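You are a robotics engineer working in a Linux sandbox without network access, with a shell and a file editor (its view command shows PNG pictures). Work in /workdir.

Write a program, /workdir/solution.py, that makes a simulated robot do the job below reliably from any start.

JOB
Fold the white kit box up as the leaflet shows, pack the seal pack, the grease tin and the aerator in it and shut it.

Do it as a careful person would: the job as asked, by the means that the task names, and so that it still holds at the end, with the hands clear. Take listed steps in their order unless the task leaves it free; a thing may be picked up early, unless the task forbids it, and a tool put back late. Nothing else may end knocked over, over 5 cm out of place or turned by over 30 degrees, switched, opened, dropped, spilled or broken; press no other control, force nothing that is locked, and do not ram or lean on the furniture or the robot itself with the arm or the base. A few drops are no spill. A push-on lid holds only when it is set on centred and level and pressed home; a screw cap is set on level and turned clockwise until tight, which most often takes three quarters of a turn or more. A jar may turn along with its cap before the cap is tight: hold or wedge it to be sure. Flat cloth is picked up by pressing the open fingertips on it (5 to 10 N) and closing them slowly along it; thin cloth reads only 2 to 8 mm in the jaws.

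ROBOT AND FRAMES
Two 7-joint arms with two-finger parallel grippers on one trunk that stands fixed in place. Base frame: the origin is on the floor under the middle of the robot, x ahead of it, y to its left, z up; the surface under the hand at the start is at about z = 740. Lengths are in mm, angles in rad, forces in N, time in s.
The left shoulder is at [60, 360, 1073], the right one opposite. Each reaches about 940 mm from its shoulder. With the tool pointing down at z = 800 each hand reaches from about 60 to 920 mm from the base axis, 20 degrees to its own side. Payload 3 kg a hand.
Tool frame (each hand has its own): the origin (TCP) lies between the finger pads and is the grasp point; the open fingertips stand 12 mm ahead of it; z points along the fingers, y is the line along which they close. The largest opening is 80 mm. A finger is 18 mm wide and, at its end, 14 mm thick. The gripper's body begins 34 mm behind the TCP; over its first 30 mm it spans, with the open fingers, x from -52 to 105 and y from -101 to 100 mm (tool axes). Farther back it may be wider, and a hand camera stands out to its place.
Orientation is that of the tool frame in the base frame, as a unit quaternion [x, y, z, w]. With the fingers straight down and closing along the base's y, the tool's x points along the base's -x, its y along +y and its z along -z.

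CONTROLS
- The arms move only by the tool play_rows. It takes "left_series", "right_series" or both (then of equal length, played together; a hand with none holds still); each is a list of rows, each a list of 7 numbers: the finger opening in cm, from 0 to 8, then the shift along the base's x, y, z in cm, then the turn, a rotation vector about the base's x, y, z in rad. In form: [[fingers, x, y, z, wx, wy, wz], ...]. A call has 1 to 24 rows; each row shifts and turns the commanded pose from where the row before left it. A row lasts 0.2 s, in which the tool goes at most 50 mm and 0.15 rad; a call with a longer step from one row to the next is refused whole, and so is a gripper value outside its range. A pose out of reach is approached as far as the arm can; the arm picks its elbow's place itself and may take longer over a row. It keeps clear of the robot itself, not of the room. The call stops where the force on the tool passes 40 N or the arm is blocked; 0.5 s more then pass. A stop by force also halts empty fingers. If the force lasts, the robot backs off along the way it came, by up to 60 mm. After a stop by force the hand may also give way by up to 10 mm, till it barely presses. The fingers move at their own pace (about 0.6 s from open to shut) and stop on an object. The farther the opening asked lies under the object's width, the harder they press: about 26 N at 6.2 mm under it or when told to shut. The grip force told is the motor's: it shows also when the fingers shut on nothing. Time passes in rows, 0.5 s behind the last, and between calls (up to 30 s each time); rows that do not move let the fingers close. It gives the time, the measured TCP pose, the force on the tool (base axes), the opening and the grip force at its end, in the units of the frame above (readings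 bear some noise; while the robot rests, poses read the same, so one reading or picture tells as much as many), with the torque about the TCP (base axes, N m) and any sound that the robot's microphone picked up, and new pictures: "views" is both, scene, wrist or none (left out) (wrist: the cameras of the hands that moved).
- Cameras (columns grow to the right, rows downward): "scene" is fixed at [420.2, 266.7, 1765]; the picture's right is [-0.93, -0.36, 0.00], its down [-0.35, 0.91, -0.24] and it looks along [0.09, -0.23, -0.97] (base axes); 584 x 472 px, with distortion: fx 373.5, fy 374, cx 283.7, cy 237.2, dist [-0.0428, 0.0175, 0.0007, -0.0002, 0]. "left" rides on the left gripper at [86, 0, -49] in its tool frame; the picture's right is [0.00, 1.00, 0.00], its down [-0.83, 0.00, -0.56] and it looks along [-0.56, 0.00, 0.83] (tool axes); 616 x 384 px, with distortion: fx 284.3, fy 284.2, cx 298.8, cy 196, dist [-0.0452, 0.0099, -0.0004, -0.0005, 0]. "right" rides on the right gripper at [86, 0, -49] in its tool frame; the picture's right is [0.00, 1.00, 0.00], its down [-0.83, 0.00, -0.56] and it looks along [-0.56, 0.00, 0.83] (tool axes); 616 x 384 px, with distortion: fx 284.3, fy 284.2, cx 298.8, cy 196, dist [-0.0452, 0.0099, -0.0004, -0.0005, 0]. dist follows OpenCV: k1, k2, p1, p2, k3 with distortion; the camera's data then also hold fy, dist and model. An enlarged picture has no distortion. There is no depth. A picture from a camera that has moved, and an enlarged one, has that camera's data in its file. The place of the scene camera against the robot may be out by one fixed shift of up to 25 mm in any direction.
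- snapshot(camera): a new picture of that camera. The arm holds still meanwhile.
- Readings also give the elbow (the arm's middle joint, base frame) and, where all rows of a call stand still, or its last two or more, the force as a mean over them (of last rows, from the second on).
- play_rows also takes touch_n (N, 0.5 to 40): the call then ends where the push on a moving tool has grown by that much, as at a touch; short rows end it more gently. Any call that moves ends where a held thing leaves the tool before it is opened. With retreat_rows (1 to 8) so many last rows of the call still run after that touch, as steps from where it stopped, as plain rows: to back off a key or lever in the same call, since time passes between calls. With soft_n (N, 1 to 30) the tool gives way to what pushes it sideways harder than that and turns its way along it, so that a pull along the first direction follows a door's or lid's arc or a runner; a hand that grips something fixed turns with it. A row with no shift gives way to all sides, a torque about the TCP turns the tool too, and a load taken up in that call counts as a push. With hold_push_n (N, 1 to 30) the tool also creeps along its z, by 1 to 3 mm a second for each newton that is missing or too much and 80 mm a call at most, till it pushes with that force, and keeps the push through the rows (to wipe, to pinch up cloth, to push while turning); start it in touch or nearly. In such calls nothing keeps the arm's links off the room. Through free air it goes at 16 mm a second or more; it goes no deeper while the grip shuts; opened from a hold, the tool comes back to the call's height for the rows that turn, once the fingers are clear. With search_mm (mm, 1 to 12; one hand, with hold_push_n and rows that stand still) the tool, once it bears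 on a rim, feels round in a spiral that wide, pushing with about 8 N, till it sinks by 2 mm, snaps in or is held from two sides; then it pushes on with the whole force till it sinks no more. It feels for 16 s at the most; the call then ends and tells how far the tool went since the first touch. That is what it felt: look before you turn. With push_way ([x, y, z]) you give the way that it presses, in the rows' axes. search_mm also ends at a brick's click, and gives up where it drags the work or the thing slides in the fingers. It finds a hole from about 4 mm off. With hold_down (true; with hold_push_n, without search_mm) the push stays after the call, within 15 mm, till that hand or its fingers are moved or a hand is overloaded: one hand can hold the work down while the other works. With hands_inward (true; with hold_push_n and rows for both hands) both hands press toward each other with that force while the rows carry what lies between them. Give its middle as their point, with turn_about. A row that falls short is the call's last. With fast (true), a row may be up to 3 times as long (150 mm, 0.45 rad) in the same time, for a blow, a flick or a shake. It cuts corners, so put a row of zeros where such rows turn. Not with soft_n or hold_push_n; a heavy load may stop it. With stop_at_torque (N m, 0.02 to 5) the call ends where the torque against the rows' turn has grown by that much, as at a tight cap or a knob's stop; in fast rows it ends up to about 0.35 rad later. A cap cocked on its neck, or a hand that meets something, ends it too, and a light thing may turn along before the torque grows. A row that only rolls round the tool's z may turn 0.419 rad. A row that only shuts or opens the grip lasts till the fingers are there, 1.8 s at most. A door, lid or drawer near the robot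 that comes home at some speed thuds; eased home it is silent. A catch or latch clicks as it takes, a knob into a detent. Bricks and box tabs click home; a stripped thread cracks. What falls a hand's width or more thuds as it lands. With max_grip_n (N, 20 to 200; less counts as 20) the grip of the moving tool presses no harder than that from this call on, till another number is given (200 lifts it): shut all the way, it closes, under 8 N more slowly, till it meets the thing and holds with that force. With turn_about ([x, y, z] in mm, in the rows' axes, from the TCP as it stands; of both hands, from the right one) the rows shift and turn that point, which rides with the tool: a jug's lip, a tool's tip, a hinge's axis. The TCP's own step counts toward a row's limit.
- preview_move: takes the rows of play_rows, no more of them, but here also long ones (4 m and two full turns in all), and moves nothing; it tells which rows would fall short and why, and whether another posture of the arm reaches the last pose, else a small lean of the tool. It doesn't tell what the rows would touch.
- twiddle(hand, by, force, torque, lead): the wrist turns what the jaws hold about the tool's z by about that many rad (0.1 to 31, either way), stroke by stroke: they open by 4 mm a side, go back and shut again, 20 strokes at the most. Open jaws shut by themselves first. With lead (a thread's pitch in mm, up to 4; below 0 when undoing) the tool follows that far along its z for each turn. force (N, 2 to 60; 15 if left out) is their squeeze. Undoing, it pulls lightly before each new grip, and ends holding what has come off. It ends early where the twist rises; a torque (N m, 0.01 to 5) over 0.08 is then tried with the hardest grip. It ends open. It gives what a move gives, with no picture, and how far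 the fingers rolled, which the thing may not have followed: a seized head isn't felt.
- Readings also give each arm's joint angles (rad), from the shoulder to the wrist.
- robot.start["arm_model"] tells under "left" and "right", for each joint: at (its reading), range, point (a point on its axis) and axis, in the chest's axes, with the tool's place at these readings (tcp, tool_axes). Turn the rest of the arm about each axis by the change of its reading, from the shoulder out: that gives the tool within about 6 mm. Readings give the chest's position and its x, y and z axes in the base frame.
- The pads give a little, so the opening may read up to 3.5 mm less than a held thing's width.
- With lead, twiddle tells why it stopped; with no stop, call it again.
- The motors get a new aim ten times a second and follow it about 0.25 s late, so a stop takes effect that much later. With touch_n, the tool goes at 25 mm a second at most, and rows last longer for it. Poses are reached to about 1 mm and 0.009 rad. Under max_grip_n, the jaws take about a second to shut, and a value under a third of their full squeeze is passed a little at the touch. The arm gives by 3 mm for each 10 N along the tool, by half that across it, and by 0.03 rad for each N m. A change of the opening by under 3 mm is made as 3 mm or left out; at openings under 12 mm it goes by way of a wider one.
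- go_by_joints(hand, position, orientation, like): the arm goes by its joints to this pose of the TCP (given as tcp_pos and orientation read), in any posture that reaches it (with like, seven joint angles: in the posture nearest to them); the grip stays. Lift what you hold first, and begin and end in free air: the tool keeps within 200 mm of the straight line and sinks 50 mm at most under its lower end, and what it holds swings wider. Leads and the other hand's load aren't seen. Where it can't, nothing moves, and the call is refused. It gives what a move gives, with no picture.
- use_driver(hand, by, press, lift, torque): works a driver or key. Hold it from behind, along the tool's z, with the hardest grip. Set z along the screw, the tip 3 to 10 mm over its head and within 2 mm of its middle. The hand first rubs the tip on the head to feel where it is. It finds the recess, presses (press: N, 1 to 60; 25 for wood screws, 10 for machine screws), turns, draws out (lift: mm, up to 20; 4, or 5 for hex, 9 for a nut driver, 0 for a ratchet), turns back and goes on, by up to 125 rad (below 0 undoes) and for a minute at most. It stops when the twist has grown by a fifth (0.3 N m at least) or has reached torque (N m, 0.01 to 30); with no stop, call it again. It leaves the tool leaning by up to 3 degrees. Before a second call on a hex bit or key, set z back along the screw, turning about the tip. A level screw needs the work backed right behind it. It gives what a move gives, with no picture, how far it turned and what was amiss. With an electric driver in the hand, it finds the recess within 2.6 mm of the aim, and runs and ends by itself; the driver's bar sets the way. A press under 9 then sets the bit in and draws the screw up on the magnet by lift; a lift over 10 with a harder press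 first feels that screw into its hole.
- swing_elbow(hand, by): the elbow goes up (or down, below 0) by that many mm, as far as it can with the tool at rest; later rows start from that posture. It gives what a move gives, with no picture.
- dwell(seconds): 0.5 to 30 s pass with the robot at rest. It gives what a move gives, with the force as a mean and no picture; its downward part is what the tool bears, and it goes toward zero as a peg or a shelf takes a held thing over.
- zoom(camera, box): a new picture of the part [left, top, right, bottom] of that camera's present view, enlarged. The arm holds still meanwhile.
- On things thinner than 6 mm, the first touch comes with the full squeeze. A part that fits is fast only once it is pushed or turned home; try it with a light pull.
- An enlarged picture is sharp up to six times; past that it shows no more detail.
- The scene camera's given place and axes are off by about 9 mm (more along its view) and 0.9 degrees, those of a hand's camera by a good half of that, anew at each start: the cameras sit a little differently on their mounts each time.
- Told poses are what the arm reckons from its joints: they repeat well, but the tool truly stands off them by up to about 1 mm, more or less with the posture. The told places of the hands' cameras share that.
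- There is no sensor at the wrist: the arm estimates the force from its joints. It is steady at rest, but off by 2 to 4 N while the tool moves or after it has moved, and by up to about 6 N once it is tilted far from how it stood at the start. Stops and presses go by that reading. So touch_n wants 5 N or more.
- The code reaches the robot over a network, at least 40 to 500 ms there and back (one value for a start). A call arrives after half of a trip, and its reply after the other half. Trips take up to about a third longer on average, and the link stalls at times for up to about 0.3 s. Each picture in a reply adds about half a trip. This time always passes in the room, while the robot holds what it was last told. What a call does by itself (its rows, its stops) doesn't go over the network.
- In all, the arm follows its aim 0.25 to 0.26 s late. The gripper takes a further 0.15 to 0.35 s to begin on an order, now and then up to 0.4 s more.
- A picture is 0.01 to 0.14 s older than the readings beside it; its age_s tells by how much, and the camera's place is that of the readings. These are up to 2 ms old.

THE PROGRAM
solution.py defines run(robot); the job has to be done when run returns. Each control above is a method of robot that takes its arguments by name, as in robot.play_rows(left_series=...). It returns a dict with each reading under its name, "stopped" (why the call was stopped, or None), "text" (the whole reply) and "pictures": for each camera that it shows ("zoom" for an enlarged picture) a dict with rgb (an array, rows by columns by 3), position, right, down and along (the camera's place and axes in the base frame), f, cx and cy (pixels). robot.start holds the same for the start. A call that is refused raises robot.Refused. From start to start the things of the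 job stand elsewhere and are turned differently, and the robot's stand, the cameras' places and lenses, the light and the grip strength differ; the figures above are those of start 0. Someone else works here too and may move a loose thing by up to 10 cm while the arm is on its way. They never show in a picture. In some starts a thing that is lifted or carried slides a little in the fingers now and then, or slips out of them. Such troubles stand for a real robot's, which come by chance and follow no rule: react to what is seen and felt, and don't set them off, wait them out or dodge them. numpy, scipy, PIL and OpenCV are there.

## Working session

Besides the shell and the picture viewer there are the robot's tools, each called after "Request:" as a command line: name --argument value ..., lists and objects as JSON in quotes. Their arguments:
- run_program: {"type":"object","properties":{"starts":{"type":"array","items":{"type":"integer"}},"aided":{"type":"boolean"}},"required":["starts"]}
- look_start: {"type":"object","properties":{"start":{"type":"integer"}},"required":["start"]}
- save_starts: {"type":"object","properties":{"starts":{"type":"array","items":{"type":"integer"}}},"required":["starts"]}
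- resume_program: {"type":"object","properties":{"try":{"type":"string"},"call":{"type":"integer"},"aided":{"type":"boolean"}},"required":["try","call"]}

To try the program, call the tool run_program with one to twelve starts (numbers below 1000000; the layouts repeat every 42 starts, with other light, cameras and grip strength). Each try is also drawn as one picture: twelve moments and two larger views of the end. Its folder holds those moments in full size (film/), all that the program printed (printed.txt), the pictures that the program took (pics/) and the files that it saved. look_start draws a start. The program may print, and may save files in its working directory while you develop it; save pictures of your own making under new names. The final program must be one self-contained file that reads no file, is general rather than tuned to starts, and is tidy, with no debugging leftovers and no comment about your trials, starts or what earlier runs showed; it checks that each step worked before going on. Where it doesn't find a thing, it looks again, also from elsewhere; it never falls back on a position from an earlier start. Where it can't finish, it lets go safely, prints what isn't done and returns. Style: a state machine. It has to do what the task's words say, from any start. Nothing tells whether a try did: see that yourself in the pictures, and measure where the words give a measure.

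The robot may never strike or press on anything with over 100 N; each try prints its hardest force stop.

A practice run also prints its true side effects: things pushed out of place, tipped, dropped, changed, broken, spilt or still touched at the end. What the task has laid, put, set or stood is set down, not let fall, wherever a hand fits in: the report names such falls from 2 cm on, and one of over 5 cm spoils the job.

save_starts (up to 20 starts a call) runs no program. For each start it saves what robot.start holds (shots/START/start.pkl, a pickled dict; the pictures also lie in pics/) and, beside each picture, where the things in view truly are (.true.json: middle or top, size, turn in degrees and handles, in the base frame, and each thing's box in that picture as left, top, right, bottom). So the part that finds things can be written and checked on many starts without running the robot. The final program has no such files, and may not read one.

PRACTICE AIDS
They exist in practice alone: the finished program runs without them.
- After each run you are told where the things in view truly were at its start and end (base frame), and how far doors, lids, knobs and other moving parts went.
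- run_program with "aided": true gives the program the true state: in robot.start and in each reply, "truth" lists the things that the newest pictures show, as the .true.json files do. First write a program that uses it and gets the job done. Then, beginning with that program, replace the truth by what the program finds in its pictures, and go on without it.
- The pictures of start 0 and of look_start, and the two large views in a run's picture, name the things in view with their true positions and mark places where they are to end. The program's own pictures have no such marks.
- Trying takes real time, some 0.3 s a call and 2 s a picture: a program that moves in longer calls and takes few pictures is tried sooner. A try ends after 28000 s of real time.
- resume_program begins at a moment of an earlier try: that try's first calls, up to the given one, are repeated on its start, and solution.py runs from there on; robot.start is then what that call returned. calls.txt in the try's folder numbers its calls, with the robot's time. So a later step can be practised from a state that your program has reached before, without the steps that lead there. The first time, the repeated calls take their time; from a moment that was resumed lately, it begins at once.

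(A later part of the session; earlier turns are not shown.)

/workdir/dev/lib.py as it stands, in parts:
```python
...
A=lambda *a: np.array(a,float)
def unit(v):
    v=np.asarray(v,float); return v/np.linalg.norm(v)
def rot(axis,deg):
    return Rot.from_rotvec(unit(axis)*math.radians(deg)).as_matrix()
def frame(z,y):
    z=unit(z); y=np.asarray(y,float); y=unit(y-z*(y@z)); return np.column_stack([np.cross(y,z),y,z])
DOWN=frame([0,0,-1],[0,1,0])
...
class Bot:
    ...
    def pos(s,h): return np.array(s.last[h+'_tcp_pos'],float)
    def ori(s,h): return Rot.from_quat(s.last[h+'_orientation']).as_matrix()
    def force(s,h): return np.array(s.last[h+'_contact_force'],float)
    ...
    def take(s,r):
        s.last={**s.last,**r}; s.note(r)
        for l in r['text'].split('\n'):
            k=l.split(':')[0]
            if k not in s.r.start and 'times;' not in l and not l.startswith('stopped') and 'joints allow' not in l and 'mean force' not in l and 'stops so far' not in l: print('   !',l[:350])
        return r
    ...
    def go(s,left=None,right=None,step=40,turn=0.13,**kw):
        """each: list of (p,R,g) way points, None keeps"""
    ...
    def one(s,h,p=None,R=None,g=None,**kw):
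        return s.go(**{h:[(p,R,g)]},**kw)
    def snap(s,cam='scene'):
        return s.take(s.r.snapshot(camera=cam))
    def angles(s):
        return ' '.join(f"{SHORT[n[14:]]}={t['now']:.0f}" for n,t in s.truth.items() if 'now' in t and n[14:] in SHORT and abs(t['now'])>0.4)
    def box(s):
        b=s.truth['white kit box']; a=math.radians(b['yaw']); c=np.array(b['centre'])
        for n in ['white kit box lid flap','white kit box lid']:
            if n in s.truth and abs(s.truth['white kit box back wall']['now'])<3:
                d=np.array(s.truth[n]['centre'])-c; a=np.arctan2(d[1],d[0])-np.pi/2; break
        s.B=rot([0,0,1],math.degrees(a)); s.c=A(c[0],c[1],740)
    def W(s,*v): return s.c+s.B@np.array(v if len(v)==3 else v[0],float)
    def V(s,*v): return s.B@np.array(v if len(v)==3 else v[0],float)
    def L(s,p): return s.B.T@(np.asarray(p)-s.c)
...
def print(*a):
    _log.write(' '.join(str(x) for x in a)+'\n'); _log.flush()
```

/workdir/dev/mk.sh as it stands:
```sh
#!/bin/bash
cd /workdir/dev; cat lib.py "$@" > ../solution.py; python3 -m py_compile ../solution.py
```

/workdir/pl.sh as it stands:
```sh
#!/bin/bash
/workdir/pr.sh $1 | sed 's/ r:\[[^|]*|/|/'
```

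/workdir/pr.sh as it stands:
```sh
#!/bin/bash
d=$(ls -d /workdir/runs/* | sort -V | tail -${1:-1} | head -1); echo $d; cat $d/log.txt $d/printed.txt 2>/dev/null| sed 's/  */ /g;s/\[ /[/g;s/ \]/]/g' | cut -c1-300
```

Request:
run_program --starts '[16]' --aided true

```text
start 16: the program ran to its end; ended at 57 s after 41 calls; force stops 3, the hardest at 64 N; side effects: none; picture: runs/022_start16/film.png
truly, at the start (base frame, mm): white kit box middle [595.0, 16.0, 741.0], turned 179.0 degrees; seal pack middle [482.0, 419.0, 750.0], turned -103.0 degrees; white kit box inside top [595.0, 14.0, 743.0], turned 179.0 degrees; grease tin middle [461.0, 301.0, 750.0], turned -56.0 degrees; aerator middle [447.0, -335.0, 749.0], turned -102.0 degrees; white kit box back wall middle [592.0, -105.0, 741.0], turned to -0.0 degrees (shut 90.0, open 0.0); white kit box right back ear middle [477.0, -102.0, 741.0], turned to 0.0 degrees (shut 90.0, open 0.0); white kit box right side middle [480.0, 18.0, 741.0], turned to 0.0 degrees (shut 90.0, open 0.0); white kit box lid middle [590.0, -221.0, 741.0], turned to 0.0 degrees (shut 90.0, open 0.0); white kit box left back ear middle [708.0, -107.0, 741.0], turned to 0.0 degrees (shut 90.0, open 0.0); white kit box right lid wing middle [484.0, -221.0, 741.0], turned to 0.0 degrees (shut 90.0, open 0.0); white kit box left side middle [711.0, 13.0, 741.0], turned to 0.0 degrees (shut 90.0, open 0.0); white kit box left lid wing middle [695.0, -226.0, 741.0], turned to 0.0 degrees (shut 90.0, open 0.0); white kit box front wall middle [598.0, 136.0, 741.0], turned to -0.0 degrees (shut 90.0, open 0.0); white kit box right front ear middle [483.0, 141.0, 741.0], turned to -0.0 degrees (shut 90.0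, open 0.0); white kit box lid flap middle [587.0, -332.0, 741.0], turned to 0.0 degrees (shut 90.0, open 0.0)
truly, at the end (base frame, mm): white kit box middle [618.0, 10.0, 742.0], turned 178.0 degrees; seal pack middle [482.0, 419.0, 750.0], turned -103.0 degrees; white kit box inside top [618.0, 8.0, 743.0], turned 178.0 degrees; grease tin middle [461.0, 301.0, 750.0], turned -56.0 degrees; aerator middle [447.0, -335.0, 749.0], turned -102.0 degrees; white kit box right side middle [503.0, 15.0, 742.0], turned to 0.0 degrees (shut 90.0, open 0.0); white kit box right front ear middle [508.0, 137.0, 742.0], turned to 0.0 degrees (shut 90.0, open 0.0); white kit box right back ear middle [498.0, -105.0, 742.0], turned to 0.0 degrees (shut 90.0, open 0.0); white kit box front wall middle [624.0, 130.0, 742.0], turned to 0.0 degrees (shut 90.0, open 0.0); white kit box back wall middle [613.0, -111.0, 741.0], turned to -0.0 degrees (shut 90.0, open 0.0); white kit box wall top middle [625.0, 158.0, 742.0], turned to -0.0 degrees (shut 90.0, open 0.0); white kit box inner wall middle [626.0, 185.0, 742.0], turned to -0.0 degrees (shut 90.0, open 0.0); white kit box left side middle [734.0, 5.0, 742.0], turned to 0.0 degrees (shut 90.0, open 0.0); white kit box right lid wing middle [502.0, -225.0, 742.0], turned to 0.0 degrees (shut 90.0, open 0.0); white kit box left front ear middle [739.0, 127.0, 742.0], turned to 0.0 degrees (shut 90.0, open 0.0); white kit box left back ear middle [729.0, -115.0, 742.0], turned to 0.0 degrees (shut 90.0, open 0.0)
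truly, parts that move: white kit box back wall turns from 90 (shut) to 0 (open) degrees: -0 at the start, -0 to -0 on the way, -0 at the end; white kit box right back ear turns from 90 (shut) to 0 (open) degrees: 0 at the start, 0 to 0 on the way, 0 at the end; white kit box right side turns from 90 (shut) to 0 (open) degrees: 0 at the start, 0 to 8.3 on the way, 0 at the end; white kit box lid turns from 90 (shut) to 0 (open) degrees: 0 at the start, 0 to 0 on the way, 0 at the end; white kit box left back ear turns from 90 (shut) to 0 (open) degrees: 0 at the start, 0 to 0 on the way, 0 at the end; white kit box right lid wing turns from 90 (shut) to 0 (open) degrees: 0 at the start, 0 to 0 on the way, 0 at the end; white kit box left side turns from 90 (shut) to 0 (open) degrees: 0 at the start, 0 to 0 on the way, 0 at the end; white kit box left lid wing turns from 90 (shut) to 0 (open) degrees: 0 at the start, 0 to 0 on the way, 0 at the end
```

```bash
cd /workdir; ./pl.sh
```

```text
/workdir/runs/022_start16
[press Ty38 gf0.1 o[141.5 0.6 0.6]] t=8 l:[102. 0.5 14.3] F[7.8 -9.3 22.4] g80| | box [-1. 1. 1.] 179.0 0
[g76 Ty19 gf1.3 o[138.6 1.4 0.7]] t=10 l:[101. 1.2 14.3] F[9.1 -7.9 23.] g76| | box [-0. 1. 1.] 179.0 0
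STOP: stopped in row 1 (left hand): the force on the tool passed its limit at 42 N (the readings are from after the stop); the commanded pose is now the measured one
[g72 Ty-1 gf1.2 o[137.8 1.4 1.]] t=11 l:[100.7 1.3 14.8] F[0.1 -1. 0.3] g75| | box [-4. 1.9 2.] 179.0 0
[roll 0 Ty86 gf0.1 o[135.4 1.6 0.8]] t=12 l:[99.8 1.4 14.3] F[8.1 -5.7 22.5] g72| | box [-4. 1.9 1.] 179.0 0
[roll 1.5 Ty103 gf0.1 o[135.4 1.8 2.7]] t=13 l:[99.4 1.5 15.3] F[8.7 -6. 21.4] g72| rs=2 | box [-4. 1.9 1.] 179.0 0
[roll 3 Ty96 gf0.1 o[135. 1.6 4.6]] t=14 l:[98.7 1.4 16.3] F[4.9 -2.6 19.8] g72| rs=4 | box [-4. 1.9 1.] 179.0 0
[roll 5 Ty84 gf0.1 o[134.3 1.7 7.4]] t=15 l:[97.9 1.5 17.8] F[5.6 -4.6 18.1] g72| rs=1 | box [-4. 1.9 1.] 179.0 0
[rel Ty32 gf0.1 o[140.1 0.3 60.]] t=22 l:[99.1 0.2 68.9] F[1.3 -2.1 -0.4] g80| rs=1 | box [-7. 1.8 2.] 178.0 0
[press Ty11 gf0.1 o[142. 0.4 0.6]] t=25 l:[102.5 0.3 14.2] F[7.4 -5.8 29.4] g80| rs=1 | box [-1. 1. 1.] 178.0 0
STOP: stopped in row 1 (left hand): the force on the tool passed its limit at 43 N (the readings are from after the stop); the commanded pose is now the measured one
[g76 Ty-13 gf0.0 o[139.2 0.8 0.9]] t=26 l:[101.8 0.7 14.7] F[-0.2 -1.4 0.] g76| rs=1 | box [-0. 1. 1.] 178.0 0
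STOP: stopped in row 1 (left hand): the force on the tool passed its limit at 64 N (the readings are from after the stop); the commanded pose is now the measured one
[g70 Ty20 gf0.0 o[133.9 1.8 1.1]] t=28 l:[99.6 1.6 14.8] F[3.6 -1.2 5.6] g70| rs=1 | box [-7.1 1.7 1.] 178.0 0
[roll 0 Ty95 gf0.0 o[132.5 1.6 0.8]] t=29 l:[98.3 1.4 14.3] F[5.7 -2. 23.5] g69| rs=1 | box [-7.1 1.7 1.] 178.0 0
[roll 1.5 Ty80 gf0.1 o[132.3 1.6 2.6]] t=30 l:[97.7 1.4 15.2] F[5. -2.1 23.7] g69| rs=1 | box [-7.1 1.7 1.] 178.0 0
[roll 3 Ty98 gf0.0 o[132.4 1.5 4.6]] t=32 l:[97.6 1.4 16.4] F[6.2 -1.8 22.2] g69| rs=1 | box [-7.1 1.7 1.] 178.0 0
[roll 5 Ty87 gf0.0 o[132.2 1.4 7.1]] t=33 l:[96.9 1.3 17.7] F[3.9 -2.3 19.6] g69| rs=1 | box [-7.1 1.7 1.] 178.0 0
[rel Ty-14 gf0.1 o[140.8 -0.3 57.6]] t=39 l:[100.1 -0.3 66.4] F[-0. 0.2 0.7] g80| rs=1 | box [-10.1 1.6 2.] 178.0 0
[press Ty-16 gf0.0 o[141. 0.7 0.7]] t=43 l:[101.8 0.5 14.4] F[5.4 -3.4 21.2] g79| rs=1 | box [-1.1 0.9 1.] 178.0 0
[g76 Ty-20 gf1.8 o[138.1 1.1 0.8]] t=44 l:[100.1 1. 14.4] F[6.2 -3.9 20.6] g77| rs=1 | box [-1.1 0.9 1.] 178.0 0
[g73 Ty-16 gf4.4 o[136.2 1.1 0.7]] t=46 l:[99.7 1. 14.4] F[4.5 -3.2 21.9] g74| rs=1 | box [-3.1 1.8 1.] 178.0 0
[roll 0 Ty37 gf3.9 o[135.8 1.1 0.8]] t=46 l:[99.5 1. 14.4] F[4.4 -3.3 19.6] g74| rs=1 | box [-3.1 1.8 1.] 178.0 0
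[roll 1.5 Ty68 gf3.6 o[135.9 1. 3.1]] t=48 l:[99.2 0.9 15.6] F[4.9 -2.6 18.6] g74| rs=4 | box [-3.1 1.8 1.] 178.0 0
[roll 3 Ty89 gf2.9 o[135.7 1.1 4.7]] t=49 l:[98.7 1.1 16.5] F[6.5 -2. 18.1] g74| rs=6 | box [-3.1 1.8 1.] 178.0 0
[roll 5 Ty88 gf2.2 o[135.5 1.1 7.2]] t=50 l:[98.3 0.9 17.8] F[5.6 -2. 16.4] g73| rs=8 | box [-3.1 1.8 1.] 178.0 0
[roll 8 Ty67 gf0.1 o[133.6 1.5 11.3]] t=51 l:[96.4 1.3 19.9] F[3. -0.5 13.7] g72| | box [-4.1 1.7 1.] 178.0 0
[rel Ty7 gf0.1 o[140.1 0. 65.2]] t=57 l:[99. -0.2 72.2] F[0.4 -0.5 2.7] g80| | box [-6.1 1.6 2.] 178.0 0
```

```bash
cd /workdir; cat > dev/e10.py <<'E'
def run(robot):
    b=Bot(robot); b.box(); h='left'
    ang=lambda: b.truth['white kit box right side']['now']
    RR=frame(b.V(0,-0.4,-1),b.V(-1,0,0)); 
    if (RR[:,0]@b.V(0,1,0))<0: RR=frame(RR[:,2],-RR[:,1])
    R0=frame([0,0,-1],b.V(0,-1,0))   # tool x = +X
    G=70; w=G/2+7
    def pose(a,c):
        "leading bottom edge middles of the finger at +y (a) and -y (c): (X,Z)"
        d=A(a[0]-c[0],0,a[1]-c[1]); d[1]=-math.sqrt((2*w)**2-d@d)
        y=unit(d); x=unit(A(1,0,0)-y*y[0]); x=unit(np.cross(y,A(0,0,-1)))
        R=b.B@np.column_stack([x,y,np.cross(x,y)])
        return b.W((a[0]+c[0])/2,Y,(a[1]+c[1])/2)-R@A(-9,0,12.5),R,G
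    Y=-35
    def rep(t):
        R=b.ori(h); p=b.pos(h)
        b.rep(t+f' A{b.L(p+R@A(-9,w,12.5))[[0,2]]} B{b.L(p+R@A(-9,-w,12.5))[[0,2]]}')
    b.go(left=pose((150,80),(150,80)),right=(b.W(-10,88,80),RR,0))
    b.one('right',b.W(-10,88,25))
    b.one('right',b.W(-10,88,11),step=4)
    b.one(h,*pose((146,10),(146,10)))
    def mv(a,c,t,**k): b.one(h,*pose(a,c),**k); rep(t)
    mv((144,-1),(148,-1),'down',step=5)
    mv((135,-.5),(142,-.5),'push',step=5)
    mv((135,6),(142,-.5),'rollA',turn=0.02)
    mv((135,6),(135,0),'B in',turn=0.02)
    mv((142,6),(134,0),'A out',turn=0.02)
    mv((142,0),(133,9),'rollB',turn=0.02)
    mv((133,0),(133,9),'A in',turn=0.02)
    if ang()<5: return
    mv((131,3),(138,9),'B out',turn=0.02)
    mv((129,9),(136,9),'up',step=4)
    for X,Z in((124,16),(117,22),(108,26),(98,28)):
        mv((X,Z),(X+3,Z),'arc',step=4)
    def rel(X):
        b.go(left=[pose((max(X+25,110),28),(max(X+25,110),28)),pose((140,28),(140,28))],step=8); rep('rel')
        b.take(robot.dwell(seconds=5)); rep('5s')
    rel(98)
    for X in(88,80,72,64,56):
        mv((X,28),(X,28),'over',step=8)
        rel(X)
    b.take(robot.dwell(seconds=30)); b.snap(); rep('35s')
    b.take(robot.dwell(seconds=30)); b.take(robot.dwell(seconds=30)); rep('95s')
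E
dev/mk.sh e10.py
```

```text
(no output)
```

Request:
run_program --starts '[16]' --aided true

```text
start 16: the program ran to its end; ended at 19 s after 11 calls; force stops 0; side effects: kit box is still touched; picture: runs/023_start16/film.png
truly, at the start (base frame, mm): white kit box middle [595.0, 16.0, 741.0], turned 179.0 degrees; seal pack middle [482.0, 419.0, 750.0], turned -103.0 degrees; white kit box inside top [595.0, 14.0, 743.0], turned 179.0 degrees; grease tin middle [461.0, 301.0, 750.0], turned -56.0 degrees; aerator middle [447.0, -335.0, 749.0], turned -102.0 degrees; white kit box back wall middle [592.0, -105.0, 741.0], turned to -0.0 degrees (shut 90.0, open 0.0); white kit box right back ear middle [477.0, -102.0, 741.0], turned to 0.0 degrees (shut 90.0, open 0.0); white kit box right side middle [480.0, 18.0, 741.0], turned to 0.0 degrees (shut 90.0, open 0.0); white kit box lid middle [590.0, -221.0, 741.0], turned to 0.0 degrees (shut 90.0, open 0.0); white kit box left back ear middle [708.0, -107.0, 741.0], turned to 0.0 degrees (shut 90.0, open 0.0); white kit box right lid wing middle [484.0, -221.0, 741.0], turned to 0.0 degrees (shut 90.0, open 0.0); white kit box left side middle [711.0, 13.0, 741.0], turned to 0.0 degrees (shut 90.0, open 0.0); white kit box left lid wing middle [695.0, -226.0, 741.0], turned to 0.0 degrees (shut 90.0, open 0.0); white kit box front wall middle [598.0, 136.0, 741.0], turned to -0.0 degrees (shut 90.0, open 0.0); white kit box right front ear middle [483.0, 141.0, 741.0], turned to -0.0 degrees (shut 90.0, open 0.0); white kit box lid flap middle [587.0, -332.0, 741.0], turned to 0.0 degrees (shut 90.0, open 0.0)
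truly, at the end (base frame, mm): white kit box middle [599.0, 16.0, 741.0], turned 178.0 degrees; seal pack middle [482.0, 419.0, 750.0], turned -103.0 degrees; white kit box inside top [599.0, 14.0, 743.0], turned 178.0 degrees; grease tin middle [461.0, 301.0, 750.0], turned -56.0 degrees; white kit box back wall middle [594.0, -105.0, 742.0], turned to 0.0 degrees (shut 90.0, open 0.0); white kit box right side middle [483.0, 20.0, 742.0], turned to 0.6 degrees (shut 90.0, open 0.0); white kit box right front ear middle [488.0, 143.0, 742.0], turned to 0.3 degrees (shut 90.0, open 0.0); white kit box left back ear middle [710.0, -109.0, 742.0], turned to 1.3 degrees (shut 90.0, open 0.0); white kit box right back ear middle [479.0, -100.0, 742.0], turned to 1.3 degrees (shut 90.0, open 0.0); white kit box left side middle [715.0, 11.0, 742.0], turned to 0.0 degrees (shut 90.0, open 0.0); white kit box lid middle [590.0, -220.0, 742.0], turned to -0.0 degrees (shut 90.0, open 0.0); white kit box front wall middle [604.0, 136.0, 742.0], turned to 0.0 degrees (shut 90.0, open 0.0); white kit box left lid wing middle [696.0, -228.0, 742.0], turned to 0.0 degrees (shut 90.0, open 0.0); white kit box wall top middle [605.0, 164.0, 742.0], turned to -0.0 degrees (shut 90.0, open 0.0); white kit box right lid wing middle [484.0, -220.0, 742.0], turned to 0.0 degrees (shut 90.0, open 0.0); white kit box inner wall middle [606.0, 191.0, 742.0], turned to -0.0 degrees (shut 90.0, open 0.0)
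truly, parts that move: white kit box back wall turns from 90 (shut) to 0 (open) degrees: -0 at the start, -0 to 2.8 on the way, 0 at the end; white kit box right back ear turns from 90 (shut) to 0 (open) degrees: 0 at the start, 0 to 2.3 on the way, 1.3 at the end; white kit box right side turns from 90 (shut) to 0 (open) degrees: 0 at the start, 0 to 6.4 on the way, 0.6 at the end; white kit box lid turns from 90 (shut) to 0 (open) degrees: 0 at the start, -0.1 to 0 on the way, -0 at the end; white kit box left back ear turns from 90 (shut) to 0 (open) degrees: 0 at the start, 0 to 2.7 on the way, 1.3 at the end; white kit box right lid wing turns from 90 (shut) to 0 (open) degrees: 0 at the start, 0 to 0 on the way, 0 at the end; white kit box left side turns from 90 (shut) to 0 (open) degrees: 0 at the start, 0 to 0 on the way, 0 at the end; white kit box left lid wing turns from 90 (shut) to 0 (open) degrees: 0 at the start, 0 to 0 on the way, 0 at the end
```

```bash
cd /workdir; ./pr.sh | sed 's/ l:\[[^F]*F/ F/;s/ r:\[[^F]*F/ rF/;s/ g[0-9]*//g'
```

```text
/workdir/runs/023_start16
[down A[144.2 0.1] B[148.1 0.3]] t=9 F[2.4 -2.5 3.9] rF[1.8 2.6 13.7] | | box [-1. -0. 1.] 179.0 0
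[push A[136.6 0.5] B[143.4 0.5]] t=10 F[8.9 -3.6 8.5] rF[-0.4 2.7 12.5] | | box [-2. -0. 1.] 178.0 0
[rollA A[136.2 6.7] B[143. 0.8]] t=11 F[6.9 -1.4 4.8] rF[-0.1 2.7 13.2] | bw=2 rbe=2 rs=1 lbe=2 | box [-2. 1. 5.] 178.0 2
[B in A[135.9 6.1] B[136.6 0.7]] t=13 F[6.3 -2.1 2.6] rF[-0.8 2. 12.1] | rbe=1 rs=1 lbe=1 | box [-3. -0.1 1.] 178.0 0
[A out A[143.6 6.5] B[136.5 0.7]] t=15 F[8.3 -2.8 4.7] rF[-1.4 2.2 11.8] | rbe=1 rs=1 lbe=1 | box [-3. -0.1 1.] 178.0 0
[rollB A[143.6 0.9] B[134.8 8.6]] t=17 F[5. -3.1 1.4] rF[-2.7 1.4 12.3] | bw=3 rbe=2 rs=6 lbe=3 | box [-4. -0.1 6.] 178.0 3
[A in A[133.7 1.2] B[133.4 9.7]] t=19 F[4.8 -0.8 2.1] rF[-2.9 0.6 11.4] | rbe=1 rs=1 lbe=1 | box [-4. -0.1 1.] 178.0 0
```

```bash
cd /workdir; cat > dev/e11.py <<'E'
def run(robot):
    b=Bot(robot); b.box(); h='left'
    now=lambda n: math.radians(b.truth['white kit box '+n]['now'])
    def edge():
        a=np.cumsum([now('front wall'),now('wall top'),now('inner wall')]); l=A(48,6.9,47.6)
        return 96.6+l@np.cos(a), l@np.sin(a)
    RR=frame(b.V(0,-0.3,-1),b.V(-1,0,0)); 
    if (RR[:,0]@b.V(0,1,0))<0: RR=frame(RR[:,2],-RR[:,1])
    G=80; w=G/2+7
    def pose(a,c,tilt=0):
        d=A(c[0]-a[0],0,a[1]-c[1])[[1,0,2]]; d[0]=-math.sqrt((2*w)**2-d@d)
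        y=unit(d); x=unit(np.cross(y,A(0,0,-1)))
        R=b.B@np.column_stack([x,y,np.cross(x,y)])@rot([0,1,0],tilt)
        return b.W(0,-(a[0]+c[0])/2,(a[1]+c[1])/2)-R@A(-9,0,12.5),R,G
    def rep(t):
        R=b.ori(h); p=b.pos(h); f=lambda s: b.L(p+R@A(-9,s*w,12.5))[1:]*[-1,1]
        print(t,f'A{f(1)} B{f(-1)} F{(b.B.T@b.force(h))[1:]} edge{A(*edge())} box{b.L(b.truth["white kit box"]["centre"])[1:]}',b.angles())
    print(pose((210,80),(210,80))[1])
    b.go(left=pose((210,80),(210,80)),right=(b.W(0,-20,80),RR,0))
    b.one('right',b.W(0,-20,25))
    b.one('right',b.W(0,-20,10),step=4)
    b.one(h,*pose((206,10),(206,10)),views='both')
    def mv(a,c,t,**k): b.one(h,*pose(a,c),**k); rep(t)
    mv((204,-1),(208,-1),'down',step=5)
    mv((194,-.5),(202,-.5),'push',step=5)
    for z in(3,6,9,12): mv((193,z),(202,0),'rollA',turn=0.02)
    for x in(200,198,196,194,192): mv((193,12),(x,0.5),'B in',turn=0.02)
    for x in(195,197,200): mv((x,12),(192,0.5),'A out',turn=0.02)
    if edge()[1]<5: return
    mv((202,3),(191,10),'rollB',turn=0.02)
    mv((200,10),(188,20),'up',step=4)
    for X,Z in((180,30),(170,40),(155,45),(140,45),(120,40)):
        mv((X+3,Z),(X,Z),'arc',step=4)
    b.snap()
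    def rel(X):
        b.go(left=[pose((X+25,40),(X+25,40)),pose((190,40),(190,40))],step=8); rep('rel')
        b.take(robot.dwell(seconds=5)); rep('5s')
    rel(120)
    for X in(97,85,75,65,55):
        mv((X,36),(X,36),'over',step=8)
        rel(X)
    b.take(robot.dwell(seconds=30)); b.snap(); rep('35s')
E
dev/mk.sh e11.py
```

```text
(no output)
```

Request:
run_program --starts '[16]' --aided true

```text
start 16: the program ran to its end; ended at 24 s after 18 calls; force stops 0; side effects: kit box is still touched; kit box inner is still touched; picture: runs/024_start16/film.png
truly, at the start (base frame, mm): white kit box middle [595.0, 16.0, 741.0], turned 179.0 degrees; seal pack middle [482.0, 419.0, 750.0], turned -103.0 degrees; white kit box inside top [595.0, 14.0, 743.0], turned 179.0 degrees; grease tin middle [461.0, 301.0, 750.0], turned -56.0 degrees; aerator middle [447.0, -335.0, 749.0], turned -102.0 degrees; white kit box back wall middle [592.0, -105.0, 741.0], turned to -0.0 degrees (shut 90.0, open 0.0); white kit box right back ear middle [477.0, -102.0, 741.0], turned to 0.0 degrees (shut 90.0, open 0.0); white kit box right side middle [480.0, 18.0, 741.0], turned to 0.0 degrees (shut 90.0, open 0.0); white kit box lid middle [590.0, -221.0, 741.0], turned to 0.0 degrees (shut 90.0, open 0.0); white kit box left back ear middle [708.0, -107.0, 741.0], turned to 0.0 degrees (shut 90.0, open 0.0); white kit box right lid wing middle [484.0, -221.0, 741.0], turned to 0.0 degrees (shut 90.0, open 0.0); white kit box left side middle [711.0, 13.0, 741.0], turned to 0.0 degrees (shut 90.0, open 0.0); white kit box left lid wing middle [695.0, -226.0, 741.0], turned to 0.0 degrees (shut 90.0, open 0.0); white kit box front wall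 middle [598.0, 136.0, 741.0], turned to -0.0 degrees (shut 90.0, open 0.0); white kit box right front ear middle [483.0, 141.0, 741.0], turned to -0.0 degrees (shut 90.0, open 0.0); white kit box lid flap middle [587.0, -332.0, 741.0], turned to 0.0 degrees (shut 90.0, open 0.0)
truly, at the end (base frame, mm): white kit box middle [596.0, 14.0, 741.0], turned 179.0 degrees; seal pack middle [482.0, 419.0, 750.0], turned -103.0 degrees; white kit box inside top [596.0, 12.0, 743.0], turned 179.0 degrees; grease tin middle [461.0, 301.0, 750.0], turned -56.0 degrees; white kit box inner wall middle [599.0, 189.0, 744.0], turned to 1.5 degrees (shut 90.0, open 0.0); white kit box wall top middle [599.0, 162.0, 742.0], turned to 1.4 degrees (shut 90.0, open 0.0); white kit box front wall middle [598.0, 135.0, 742.0], turned to 0.9 degrees (shut 90.0, open 0.0); white kit box left side middle [712.0, 12.0, 742.0], turned to 0.0 degrees (shut 90.0, open 0.0); white kit box right side middle [480.0, 16.0, 742.0], turned to 0.0 degrees (shut 90.0, open 0.0); white kit box right front ear middle [483.0, 139.0, 742.0], turned to 0.0 degrees (shut 90.0, open 0.0); white kit box left front ear middle [714.0, 134.0, 742.0], turned to 0.0 degrees (shut 90.0, open 0.0); white kit box right back ear middle [478.0, -104.0, 742.0], turned to 0.0 degrees (shut 90.0, open 0.0); leaflet middle [886.0, 29.0, 873.0], turned -103.0 degrees
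truly, parts that move: white kit box back wall turns from 90 (shut) to 0 (open) degrees: -0 at the start, -0 to -0 on the way, 0 at the end; white kit box right back ear turns from 90 (shut) to 0 (open) degrees: 0 at the start, 0 to 0 on the way, 0 at the end; white kit box right side turns from 90 (shut) to 0 (open) degrees: 0 at the start, 0 to 0 on the way, 0 at the end; white kit box lid turns from 90 (shut) to 0 (open) degrees: 0 at the start, 0 to 0 on the way, -0 at the end; white kit box left back ear turns from 90 (shut) to 0 (open) degrees: 0 at the start, 0 to 0 on the way, 0 at the end; white kit box right lid wing turns from 90 (shut) to 0 (open) degrees: 0 at the start, 0 to 0 on the way, 0 at the end; white kit box left side turns from 90 (shut) to 0 (open) degrees: 0 at the start, 0 to 0 on the way, 0 at the end; white kit box left lid wing turns from 90 (shut) to 0 (open) degrees: 0 at the start, 0 to 0 on the way, 0 at the end
```

```bash
cd /workdir; ./pr.sh
```

```text
/workdir/runs/024_start16
[[0. 1. 0.]
 [1. -0. 0.]
 [0. 0. -1.]]
down A[204.1 0.5] B[208. 0.6] F[-2.4 4.6] edge[199.1 0.] box[-0. 1.] 
push A[199.1 0.2] B[205.5 0.] F[-9.4 3.5] edge[199.1 0.] box[-0. 1.] 
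rollA A[198.4 3.3] B[205.6 0.6] F[-10. 2.6] edge[199.1 3.1] box[1. 1.] fw=2
rollA A[198.1 6.1] B[205.5 0.6] F[-8.5 3.3] edge[198.9 6.4] box[1. 1.] fw=3 iw=1 wt=1
rollA A[197.8 9.3] B[205.3 0.9] F[-9.8 3.7] edge[198.6 9.3] box[1. 1.] fw=4 iw=2 wt=2
rollA A[197.4 12.] B[205.1 1.1] F[-8.2 3.5] edge[198.3 12.2] box[1. 1.] fw=4 iw=2 wt=3
B in A[197.5 12.3] B[203.7 1.2] F[-9.2 1.] edge[198.2 12.5] box[1. 1.] fw=4 iw=2 wt=3
B in A[197.4 12.7] B[200.9 1.2] F[-8.2 3.5] edge[198.2 12.8] box[1. 1.] fw=4 iw=2 wt=3
B in A[197.5 11.9] B[199.5 1.] F[-9.6 2.7] edge[198.3 11.9] box[1. 1.] fw=4 iw=2 wt=3
B in A[196.3 12.3] B[198.3 1.3] F[-11.4 2.8] edge[199. 4.2] box[1. 1.] fw=1 iw=2 wt=1
B in A[197.5 12.4] B[197.4 1.3] F[-12.7 3.7] edge[199. 4.2] box[2. 1.] fw=1 iw=2 wt=1
A out A[199.1 12.1] B[197.3 1.] F[-10.1 2.9] edge[199. 4.2] box[2. 1.] fw=1 iw=2 wt=1
A out A[200.9 12.3] B[197.3 1.2] F[-10.5 3.7] edge[199. 4.2] box[2. 1.] fw=1 iw=2 wt=1
A out A[203.8 12.2] B[197. 1.2] F[-10.9 3.1] edge[199. 4.2] box[2. 1.] fw=1 iw=2 wt=1
```

```bash
cd /workdir; python3 - <<'E'
s=open('dev/e11.py').read()
a=s.index("    for z in(3,6,9,12)"); c=s.index("    b.snap()\n    def rel")
s=s[:a]+'''    mv((193,12),(201,0),'rollA',turn=0.02)
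    mv((195,12),(192,0.5),'B in',turn=0.03)
    mv((200,12),(192,0.5),'A out',turn=0.03)
    if edge()[1]<2: return
    mv((200,3),(191,12),'rollB',turn=0.02)
    mv((197,2),(188,22),'rollB',turn=0.02)
    mv((187,2),(190,22),'A in',turn=0.02)
    mv((185,8),(192,15),'A up',turn=0.02)
    for X,Z in((178,22),(168,32),(155,38),(140,38),(120,36)):
        mv((X,Z),(X+3,Z),'arc',step=4)
'''+s[c:]
open('dev/e11.py','w').write(s)
E
dev/mk.sh e11.py
```

```text
(no output)
```

Request:
run_program --starts '[16]' --aided true

```text
start 16: the program ran to its end; ended at 15 s after 9 calls; force stops 0; side effects: kit box is still touched; kit box inner is still touched; picture: runs/025_start16/film.png
truly, at the start (base frame, mm): white kit box middle [595.0, 16.0, 741.0], turned 179.0 degrees; seal pack middle [482.0, 419.0, 750.0], turned -103.0 degrees; white kit box inside top [595.0, 14.0, 743.0], turned 179.0 degrees; grease tin middle [461.0, 301.0, 750.0], turned -56.0 degrees; aerator middle [447.0, -335.0, 749.0], turned -102.0 degrees; white kit box back wall middle [592.0, -105.0, 741.0], turned to -0.0 degrees (shut 90.0, open 0.0); white kit box right back ear middle [477.0, -102.0, 741.0], turned to 0.0 degrees (shut 90.0, open 0.0); white kit box right side middle [480.0, 18.0, 741.0], turned to 0.0 degrees (shut 90.0, open 0.0); white kit box lid middle [590.0, -221.0, 741.0], turned to 0.0 degrees (shut 90.0, open 0.0); white kit box left back ear middle [708.0, -107.0, 741.0], turned to 0.0 degrees (shut 90.0, open 0.0); white kit box right lid wing middle [484.0, -221.0, 741.0], turned to 0.0 degrees (shut 90.0, open 0.0); white kit box left side middle [711.0, 13.0, 741.0], turned to 0.0 degrees (shut 90.0, open 0.0); white kit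 box left lid wing middle [695.0, -226.0, 741.0], turned to 0.0 degrees (shut 90.0, open 0.0); white kit box front wall middle [598.0, 136.0, 741.0], turned to -0.0 degrees (shut 90.0, open 0.0); white kit box right front ear middle [483.0, 141.0, 741.0], turned to -0.0 degrees (shut 90.0, open 0.0); white kit box lid flap middle [587.0, -332.0, 741.0], turned to 0.0 degrees (shut 90.0, open 0.0)
truly, at the end (base frame, mm): white kit box middle [597.0, 14.0, 741.0], turned 179.0 degrees; seal pack middle [482.0, 419.0, 750.0], turned -103.0 degrees; white kit box inside top [597.0, 12.0, 743.0], turned 179.0 degrees; grease tin middle [461.0, 301.0, 750.0], turned -56.0 degrees; white kit box inner wall middle [600.0, 189.0, 743.0], turned to 1.1 degrees (shut 90.0, open 0.0); white kit box wall top middle [599.0, 162.0, 742.0], turned to 1.0 degrees (shut 90.0, open 0.0); white kit box front wall middle [599.0, 135.0, 742.0], turned to 0.0 degrees (shut 90.0, open 0.0); white kit box left side middle [712.0, 12.0, 742.0], turned to 0.0 degrees (shut 90.0, open 0.0); white kit box right side middle [481.0, 16.0, 742.0], turned to 0.0 degrees (shut 90.0, open 0.0); white kit box right front ear middle [483.0, 138.0, 742.0], turned to 0.0 degrees (shut 90.0, open 0.0); white kit box left front ear middle [714.0, 134.0, 742.0], turned to 0.0 degrees (shut 90.0, open 0.0); white kit box right back ear middle [479.0, -104.0, 742.0], turned to 0.0 degrees (shut 90.0, open 0.0); leaflet middle [886.0, 29.0, 873.0], turned -103.0 degrees
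truly, parts that move: white kit box back wall turns from 90 (shut) to 0 (open) degrees: -0 at the start, -0 to -0 on the way, 0 at the end; white kit box right back ear turns from 90 (shut) to 0 (open) degrees: 0 at the start, 0 to 0 on the way, 0 at the end; white kit box right side turns from 90 (shut) to 0 (open) degrees: 0 at the start, 0 to 0 on the way, 0 at the end; white kit box lid turns from 90 (shut) to 0 (open) degrees: 0 at the start, 0 to 0 on the way, -0 at the end; white kit box left back ear turns from 90 (shut) to 0 (open) degrees: 0 at the start, 0 to 0 on the way, 0 at the end; white kit box right lid wing turns from 90 (shut) to 0 (open) degrees: 0 at the start, 0 to 0 on the way, 0 at the end; white kit box left side turns from 90 (shut) to 0 (open) degrees: 0 at the start, 0 to 0 on the way, 0 at the end; white kit box left lid wing turns from 90 (shut) to 0 (open) degrees: 0 at the start, 0 to 0 on the way, 0 at the end
```

```bash
cd /workdir; ./pr.sh
```

```text
/workdir/runs/025_start16
[[0. 1. 0.]
 [1. -0. 0.]
 [0. 0. -1.]]
down A[204. 0.3] B[207.9 0.1] F[-2.3 1.7] edge[199.1 0.] box[-0. 1.] 
push A[199. 0.7] B[205.3 0.4] F[-9.1 2.4] edge[199.1 0.] box[-0. 1.] 
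rollA A[198.1 12.1] B[204.9 1.] F[-8.2 4.1] edge[198.3 12.3] box[1. 1.] fw=4 iw=2 wt=3
B in A[200.1 12.1] B[198.3 1.1] F[-13.7 4.8] edge[199.1 1.9] box[1. 1.] iw=1 wt=1
A out A[204. 11.7] B[197.3 1.1] F[-12.7 4.7] edge[199.1 1.9] box[2. 1.] iw=1 wt=1
```

```bash
cd /workdir; cat > dev/e12.py <<'E'
def run(robot):
    b=Bot(robot); b.box(); h='left'
    np.set_printoptions(precision=2)
    for R,name,y in((DOWN,'xface',230),(rot([0,0,1],-90)@DOWN,'outer',230)):
        b.one(h,A(290,y,900),R,0)
        b.one(h,A(290,y,740+12.5-10))
        r=b.one(h,A(460,y,740+12.5-10),touch_n=6); x0=b.pos(h)[0]; print(name,'touch',b.pos(h),b.force(h))
        for d in(2,5,9,14,20):
            z=740+12.5-d
            b.one(h,A(x0-6,y,z)); b.one(h,A(x0-4,y,z)); f0=b.force(h)
            b.one(h,A(x0+3,y,z),step=3); print(d,'in',b.pos(h),b.force(h)-f0)
            b.one(h,A(x0+3,y,z-8),step=2); print(d,'dn',b.pos(h),b.force(h)-f0)
            b.one(h,A(x0-6,y,z-8))
        b.one(h,A(x0-20,y,900))
E
dev/mk.sh e12.py
```

```text
(no output)
```

Request:
run_program --starts '[16]'

```text
start 16: the program crashed; ended at 0 s after 0 calls; force stops 0; side effects: none; picture: runs/026_start16/film.png
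truly, at the start (base frame, mm): white kit box middle [595.0, 16.0, 741.0], turned 179.0 degrees; seal pack middle [482.0, 419.0, 750.0], turned -103.0 degrees; white kit box inside top [595.0, 14.0, 743.0], turned 179.0 degrees; grease tin middle [461.0, 301.0, 750.0], turned -56.0 degrees; aerator middle [447.0, -335.0, 749.0], turned -102.0 degrees; white kit box back wall middle [592.0, -105.0, 741.0], turned to -0.0 degrees (shut 90.0, open 0.0); white kit box right back ear middle [477.0, -102.0, 741.0], turned to 0.0 degrees (shut 90.0, open 0.0); white kit box right side middle [480.0, 18.0, 741.0], turned to 0.0 degrees (shut 90.0, open 0.0); white kit box lid middle [590.0, -221.0, 741.0], turned to 0.0 degrees (shut 90.0, open 0.0); white kit box left back ear middle [708.0, -107.0, 741.0], turned to 0.0 degrees (shut 90.0, open 0.0); white kit box right lid wing middle [484.0, -221.0, 741.0], turned to 0.0 degrees (shut 90.0, open 0.0); white kit box left side middle [711.0, 13.0, 741.0], turned to 0.0 degrees (shut 90.0, open 0.0); white kit box left lid wing middle [695.0, -226.0, 741.0], turned to 0.0 degrees (shut 90.0, open 0.0); white kit box front wall middle [598.0, 136.0, 741.0], turned to -0.0 degrees (shut 90.0, open 0.0); white kit box right front ear middle [483.0, 141.0, 741.0], turned to -0.0 degrees (shut 90.0, open 0.0); white kit box lid flap middle [587.0, -332.0, 741.0], turned to 0.0 degrees (shut 90.0, open 0.0)
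truly, at the end (base frame, mm): white kit box middle [595.0, 16.0, 741.0], turned 179.0 degrees; seal pack middle [482.0, 419.0, 750.0], turned -103.0 degrees; white kit box inside top [595.0, 14.0, 743.0], turned 179.0 degrees; grease tin middle [461.0, 301.0, 750.0], turned -56.0 degrees; aerator middle [447.0, -335.0, 749.0], turned -102.0 degrees; white kit box back wall middle [592.0, -105.0, 741.0], turned to -0.0 degrees (shut 90.0, open 0.0); white kit box right back ear middle [477.0, -102.0, 741.0], turned to 0.0 degrees (shut 90.0, open 0.0); white kit box right side middle [480.0, 18.0, 741.0], turned to 0.0 degrees (shut 90.0, open 0.0); white kit box lid middle [590.0, -221.0, 741.0], turned to 0.0 degrees (shut 90.0, open 0.0); white kit box left back ear middle [708.0, -107.0, 741.0], turned to 0.0 degrees (shut 90.0, open 0.0); white kit box right lid wing middle [484.0, -221.0, 741.0], turned to 0.0 degrees (shut 90.0, open 0.0); white kit box left side middle [711.0, 13.0, 741.0], turned to 0.0 degrees (shut 90.0, open 0.0); white kit box left lid wing middle [695.0, -226.0, 741.0], turned to 0.0 degrees (shut 90.0, open 0.0); white kit box front wall middle [598.0, 136.0, 741.0], turned to -0.0 degrees (shut 90.0, open 0.0); white kit box right front ear middle [483.0, 141.0, 741.0], turned to -0.0 degrees (shut 90.0, open 0.0); white kit box lid flap middle [587.0, -332.0, 741.0], turned to 0.0 degrees (shut 90.0, open 0.0)
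truly, parts that move: white kit box back wall turns from 90 (shut) to 0 (open) degrees: -0 at the start, -0 to -0 on the way, -0 at the end; white kit box right back ear turns from 90 (shut) to 0 (open) degrees: 0 at the start, 0 to 0 on the way, 0 at the end; white kit box right side turns from 90 (shut) to 0 (open) degrees: 0 at the start, 0 to 0 on the way, 0 at the end; white kit box lid turns from 90 (shut) to 0 (open) degrees: 0 at the start, 0 to 0 on the way, 0 at the end; white kit box left back ear turns from 90 (shut) to 0 (open) degrees: 0 at the start, 0 to 0 on the way, 0 at the end; white kit box right lid wing turns from 90 (shut) to 0 (open) degrees: 0 at the start, 0 to 0 on the way, 0 at the end; white kit box left side turns from 90 (shut) to 0 (open) degrees: 0 at the start, 0 to 0 on the way, 0 at the end; white kit box left lid wing turns from 90 (shut) to 0 (open) degrees: 0 at the start, 0 to 0 on the way, 0 at the end
Traceback (most recent call last):
  File "solution.py", line 114, in run
    b=Bot(robot); b.box(); h='left'
                  ~~~~~^^
  File "solution.py", line 86, in box
    b=s.truth['white kit box']; a=math.radians(b['yaw']); c=np.array(b['centre'])
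      ~~~~~~~^^^^^^^^^^^^^^^^^
KeyError: 'white kit box'
```

```bash
cd /workdir; ./pr.sh
```

```text
/workdir/runs/026_start16
Traceback (most recent call last):
 File "solution.py", line 114, in run
 b=Bot(robot); b.box(); h='left'
 ~~~~~^^
 File "solution.py", line 86, in box
 b=s.truth['white kit box']; a=math.radians(b['yaw']); c=np.array(b['centre'])
 ~~~~~~~^^^^^^^^^^^^^^^^^
KeyError: 'white kit box'
```

Request:
run_program --starts '[16]' --aided true

```text
start 16: the program ran to its end; ended at 81 s after 58 calls; force stops 1, the hardest at 41 N; side effects: none; picture: runs/027_start16/film.png
truly, at the start (base frame, mm): white kit box middle [595.0, 16.0, 741.0], turned 179.0 degrees; seal pack middle [482.0, 419.0, 750.0], turned -103.0 degrees; white kit box inside top [595.0, 14.0, 743.0], turned 179.0 degrees; grease tin middle [461.0, 301.0, 750.0], turned -56.0 degrees; aerator middle [447.0, -335.0, 749.0], turned -102.0 degrees; white kit box back wall middle [592.0, -105.0, 741.0], turned to -0.0 degrees (shut 90.0, open 0.0); white kit box right back ear middle [477.0, -102.0, 741.0], turned to 0.0 degrees (shut 90.0, open 0.0); white kit box right side middle [480.0, 18.0, 741.0], turned to 0.0 degrees (shut 90.0, open 0.0); white kit box lid middle [590.0, -221.0, 741.0], turned to 0.0 degrees (shut 90.0, open 0.0); white kit box left back ear middle [708.0, -107.0, 741.0], turned to 0.0 degrees (shut 90.0, open 0.0); white kit box right lid wing middle [484.0, -221.0, 741.0], turned to 0.0 degrees (shut 90.0, open 0.0); white kit box left side middle [711.0, 13.0, 741.0], turned to 0.0 degrees (shut 90.0, open 0.0); white kit box left lid wing middle [695.0, -226.0, 741.0], turned to 0.0 degrees (shut 90.0, open 0.0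); white kit box front wall middle [598.0, 136.0, 741.0], turned to -0.0 degrees (shut 90.0, open 0.0); white kit box right front ear middle [483.0, 141.0, 741.0], turned to -0.0 degrees (shut 90.0, open 0.0); white kit box lid flap middle [587.0, -332.0, 741.0], turned to 0.0 degrees (shut 90.0, open 0.0)
truly, at the end (base frame, mm): white kit box middle [595.0, 16.0, 741.0], turned 179.0 degrees; seal pack middle [482.0, 419.0, 750.0], turned -103.0 degrees; white kit box inside top [595.0, 14.0, 743.0], turned 179.0 degrees; grease tin middle [461.0, 301.0, 750.0], turned -56.0 degrees; aerator middle [447.0, -335.0, 749.0], turned -102.0 degrees; white kit box right front ear middle [483.0, 141.0, 741.0], turned to -0.0 degrees (shut 90.0, open 0.0); white kit box back wall middle [592.0, -105.0, 741.0], turned to -0.0 degrees (shut 90.0, open 0.0); white kit box right back ear middle [477.0, -102.0, 741.0], turned to 0.0 degrees (shut 90.0, open 0.0); white kit box right side middle [480.0, 18.0, 741.0], turned to 0.0 degrees (shut 90.0, open 0.0); white kit box lid middle [590.0, -221.0, 741.0], turned to 0.0 degrees (shut 90.0, open 0.0); white kit box left back ear middle [708.0, -107.0, 741.0], turned to 0.0 degrees (shut 90.0, open 0.0); white kit box right lid wing middle [484.0, -221.0, 741.0], turned to 0.0 degrees (shut 90.0, open 0.0); white kit box inner wall middle [600.0, 191.0, 741.0], turned to 0.0 degrees (shut 90.0, open 0.0); white kit box wall top middle [599.0, 164.0, 741.0], turned to -0.0 degrees (shut 90.0, open 0.0); white kit box front wall middle [598.0, 136.0, 741.0], turned to -0.0 degrees (shut 90.0, open 0.0); white kit box left side middle [711.0, 13.0, 741.0], turned to 0.0 degrees (shut 90.0, open 0.0)
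truly, parts that move: white kit box back wall turns from 90 (shut) to 0 (open) degrees: -0 at the start, -0 to -0 on the way, -0 at the end; white kit box right back ear turns from 90 (shut) to 0 (open) degrees: 0 at the start, 0 to 0 on the way, 0 at the end; white kit box right side turns from 90 (shut) to 0 (open) degrees: 0 at the start, 0 to 0 on the way, 0 at the end; white kit box lid turns from 90 (shut) to 0 (open) degrees: 0 at the start, 0 to 0 on the way, 0 at the end; white kit box left back ear turns from 90 (shut) to 0 (open) degrees: 0 at the start, 0 to 0 on the way, 0 at the end; white kit box right lid wing turns from 90 (shut) to 0 (open) degrees: 0 at the start, 0 to 0 on the way, 0 at the end; white kit box left side turns from 90 (shut) to 0 (open) degrees: 0 at the start, 0 to 0 on the way, 0 at the end; white kit box left lid wing turns from 90 (shut) to 0 (open) degrees: 0 at the start, 0 to 0 on the way, 0 at the end
```

```bash
cd /workdir; ./pr.sh
```

```text
/workdir/runs/027_start16
STOP: stopped in row 4 (left hand): the force on the tool changed by as much as was asked; the commanded pose now lies on the row's line, as far along as the tool got
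xface touch [385.9 229.3 742.3] [-2.7 0. 1.1]
2 in [386.1 229.5 750.1] [-10.8 -0.4 2.5]
STOP: stopped in row 4 (left hand): the force on the tool passed its limit at 41 N (the readings are from after the stop); the commanded pose is now the measured one
2 dn [385.9 229.2 748.] [1. 2.3 0.2]
5 in [386. 230.3 747.6] [-11.4 1.2 2.9]
5 dn [385.8 229.9 743.2] [-15.8 -0.6 15.2]
9 in [386.2 229.9 743.4] [-10.6 -1.5 2.7]
9 dn [385.8 230. 739.1] [-9.9 0. 12.]
14 in [386. 229.9 739.] [-11.4 -2.3 6.5]
14 dn [386. 230.4 735.1] [-15.2 -1.5 20.4]
20 in [385.6 230.4 732.3] [-10.7 0.8 1.7]
20 dn [385.3 230.7 728.] [-15.8 0.7 11.5]
STOP: stopped in row 3 (left hand): the force on the tool changed by as much as was asked; the commanded pose now lies on the row's line, as far along as the tool got
outer touch [380.5 231.1 742.4] [-4. 1.4 1.6]
2 in [380.8 229.2 750.1] [-9.8 0.5 3.4]
2 dn [381.3 229.1 746.5] [-11.5 1.2 14.5]
5 in [381.1 229.7 747.4] [-9.4 -1. 3.2]
5 dn [381.2 229.5 743.2] [-12.6 -0.8 14.9]
9 in [381.1 229.6 743.1] [-10.7 0.2 1.8]
9 dn [381.1 229.4 738.6] [-13.9 -0.2 12.9]
14 in [381. 228.9 738.] [-7.5 -3. 3.2]
14 dn [381.2 229.1 734.4] [-9.9 -2.1 13.3]
20 in [379.3 229. 732.2] [-17.8 -3. 4.1]
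20 dn [379.4 229. 732.] [-19.5 -4.7 24.1]
```

```bash
cd /workdir; python3 - <<'E'
s=open('dev/e11.py').read()
a=s.index("    mv((193,12),(201,0),'rollA'"); c=s.index("    for X,Z in((178")
s=s[:a]+'''    mv((193,3),(201,3),'up',step=2)
    mv((193,14),(200,3.5),'rollA',turn=0.02)
    mv((193,14),(194,3.5),'B in',turn=0.02)
    mv((194,14),(192,3.5),'B in',turn=0.02)
    mv((199,14),(192,3.5),'A out',turn=0.02)
    if edge()[1]<2: return
    mv((199,4),(191,12),'rollB',turn=0.02)
    mv((196,5),(188,20),'rollB',turn=0.02)
    mv((187,5),(190,20),'A in',turn=0.02)
    mv((185,8),(192,15),'A up',turn=0.02)
'''+s[c:]
open('dev/e11.py','w').write(s)
E
dev/mk.sh e11.py
```

```text
(no output)
```

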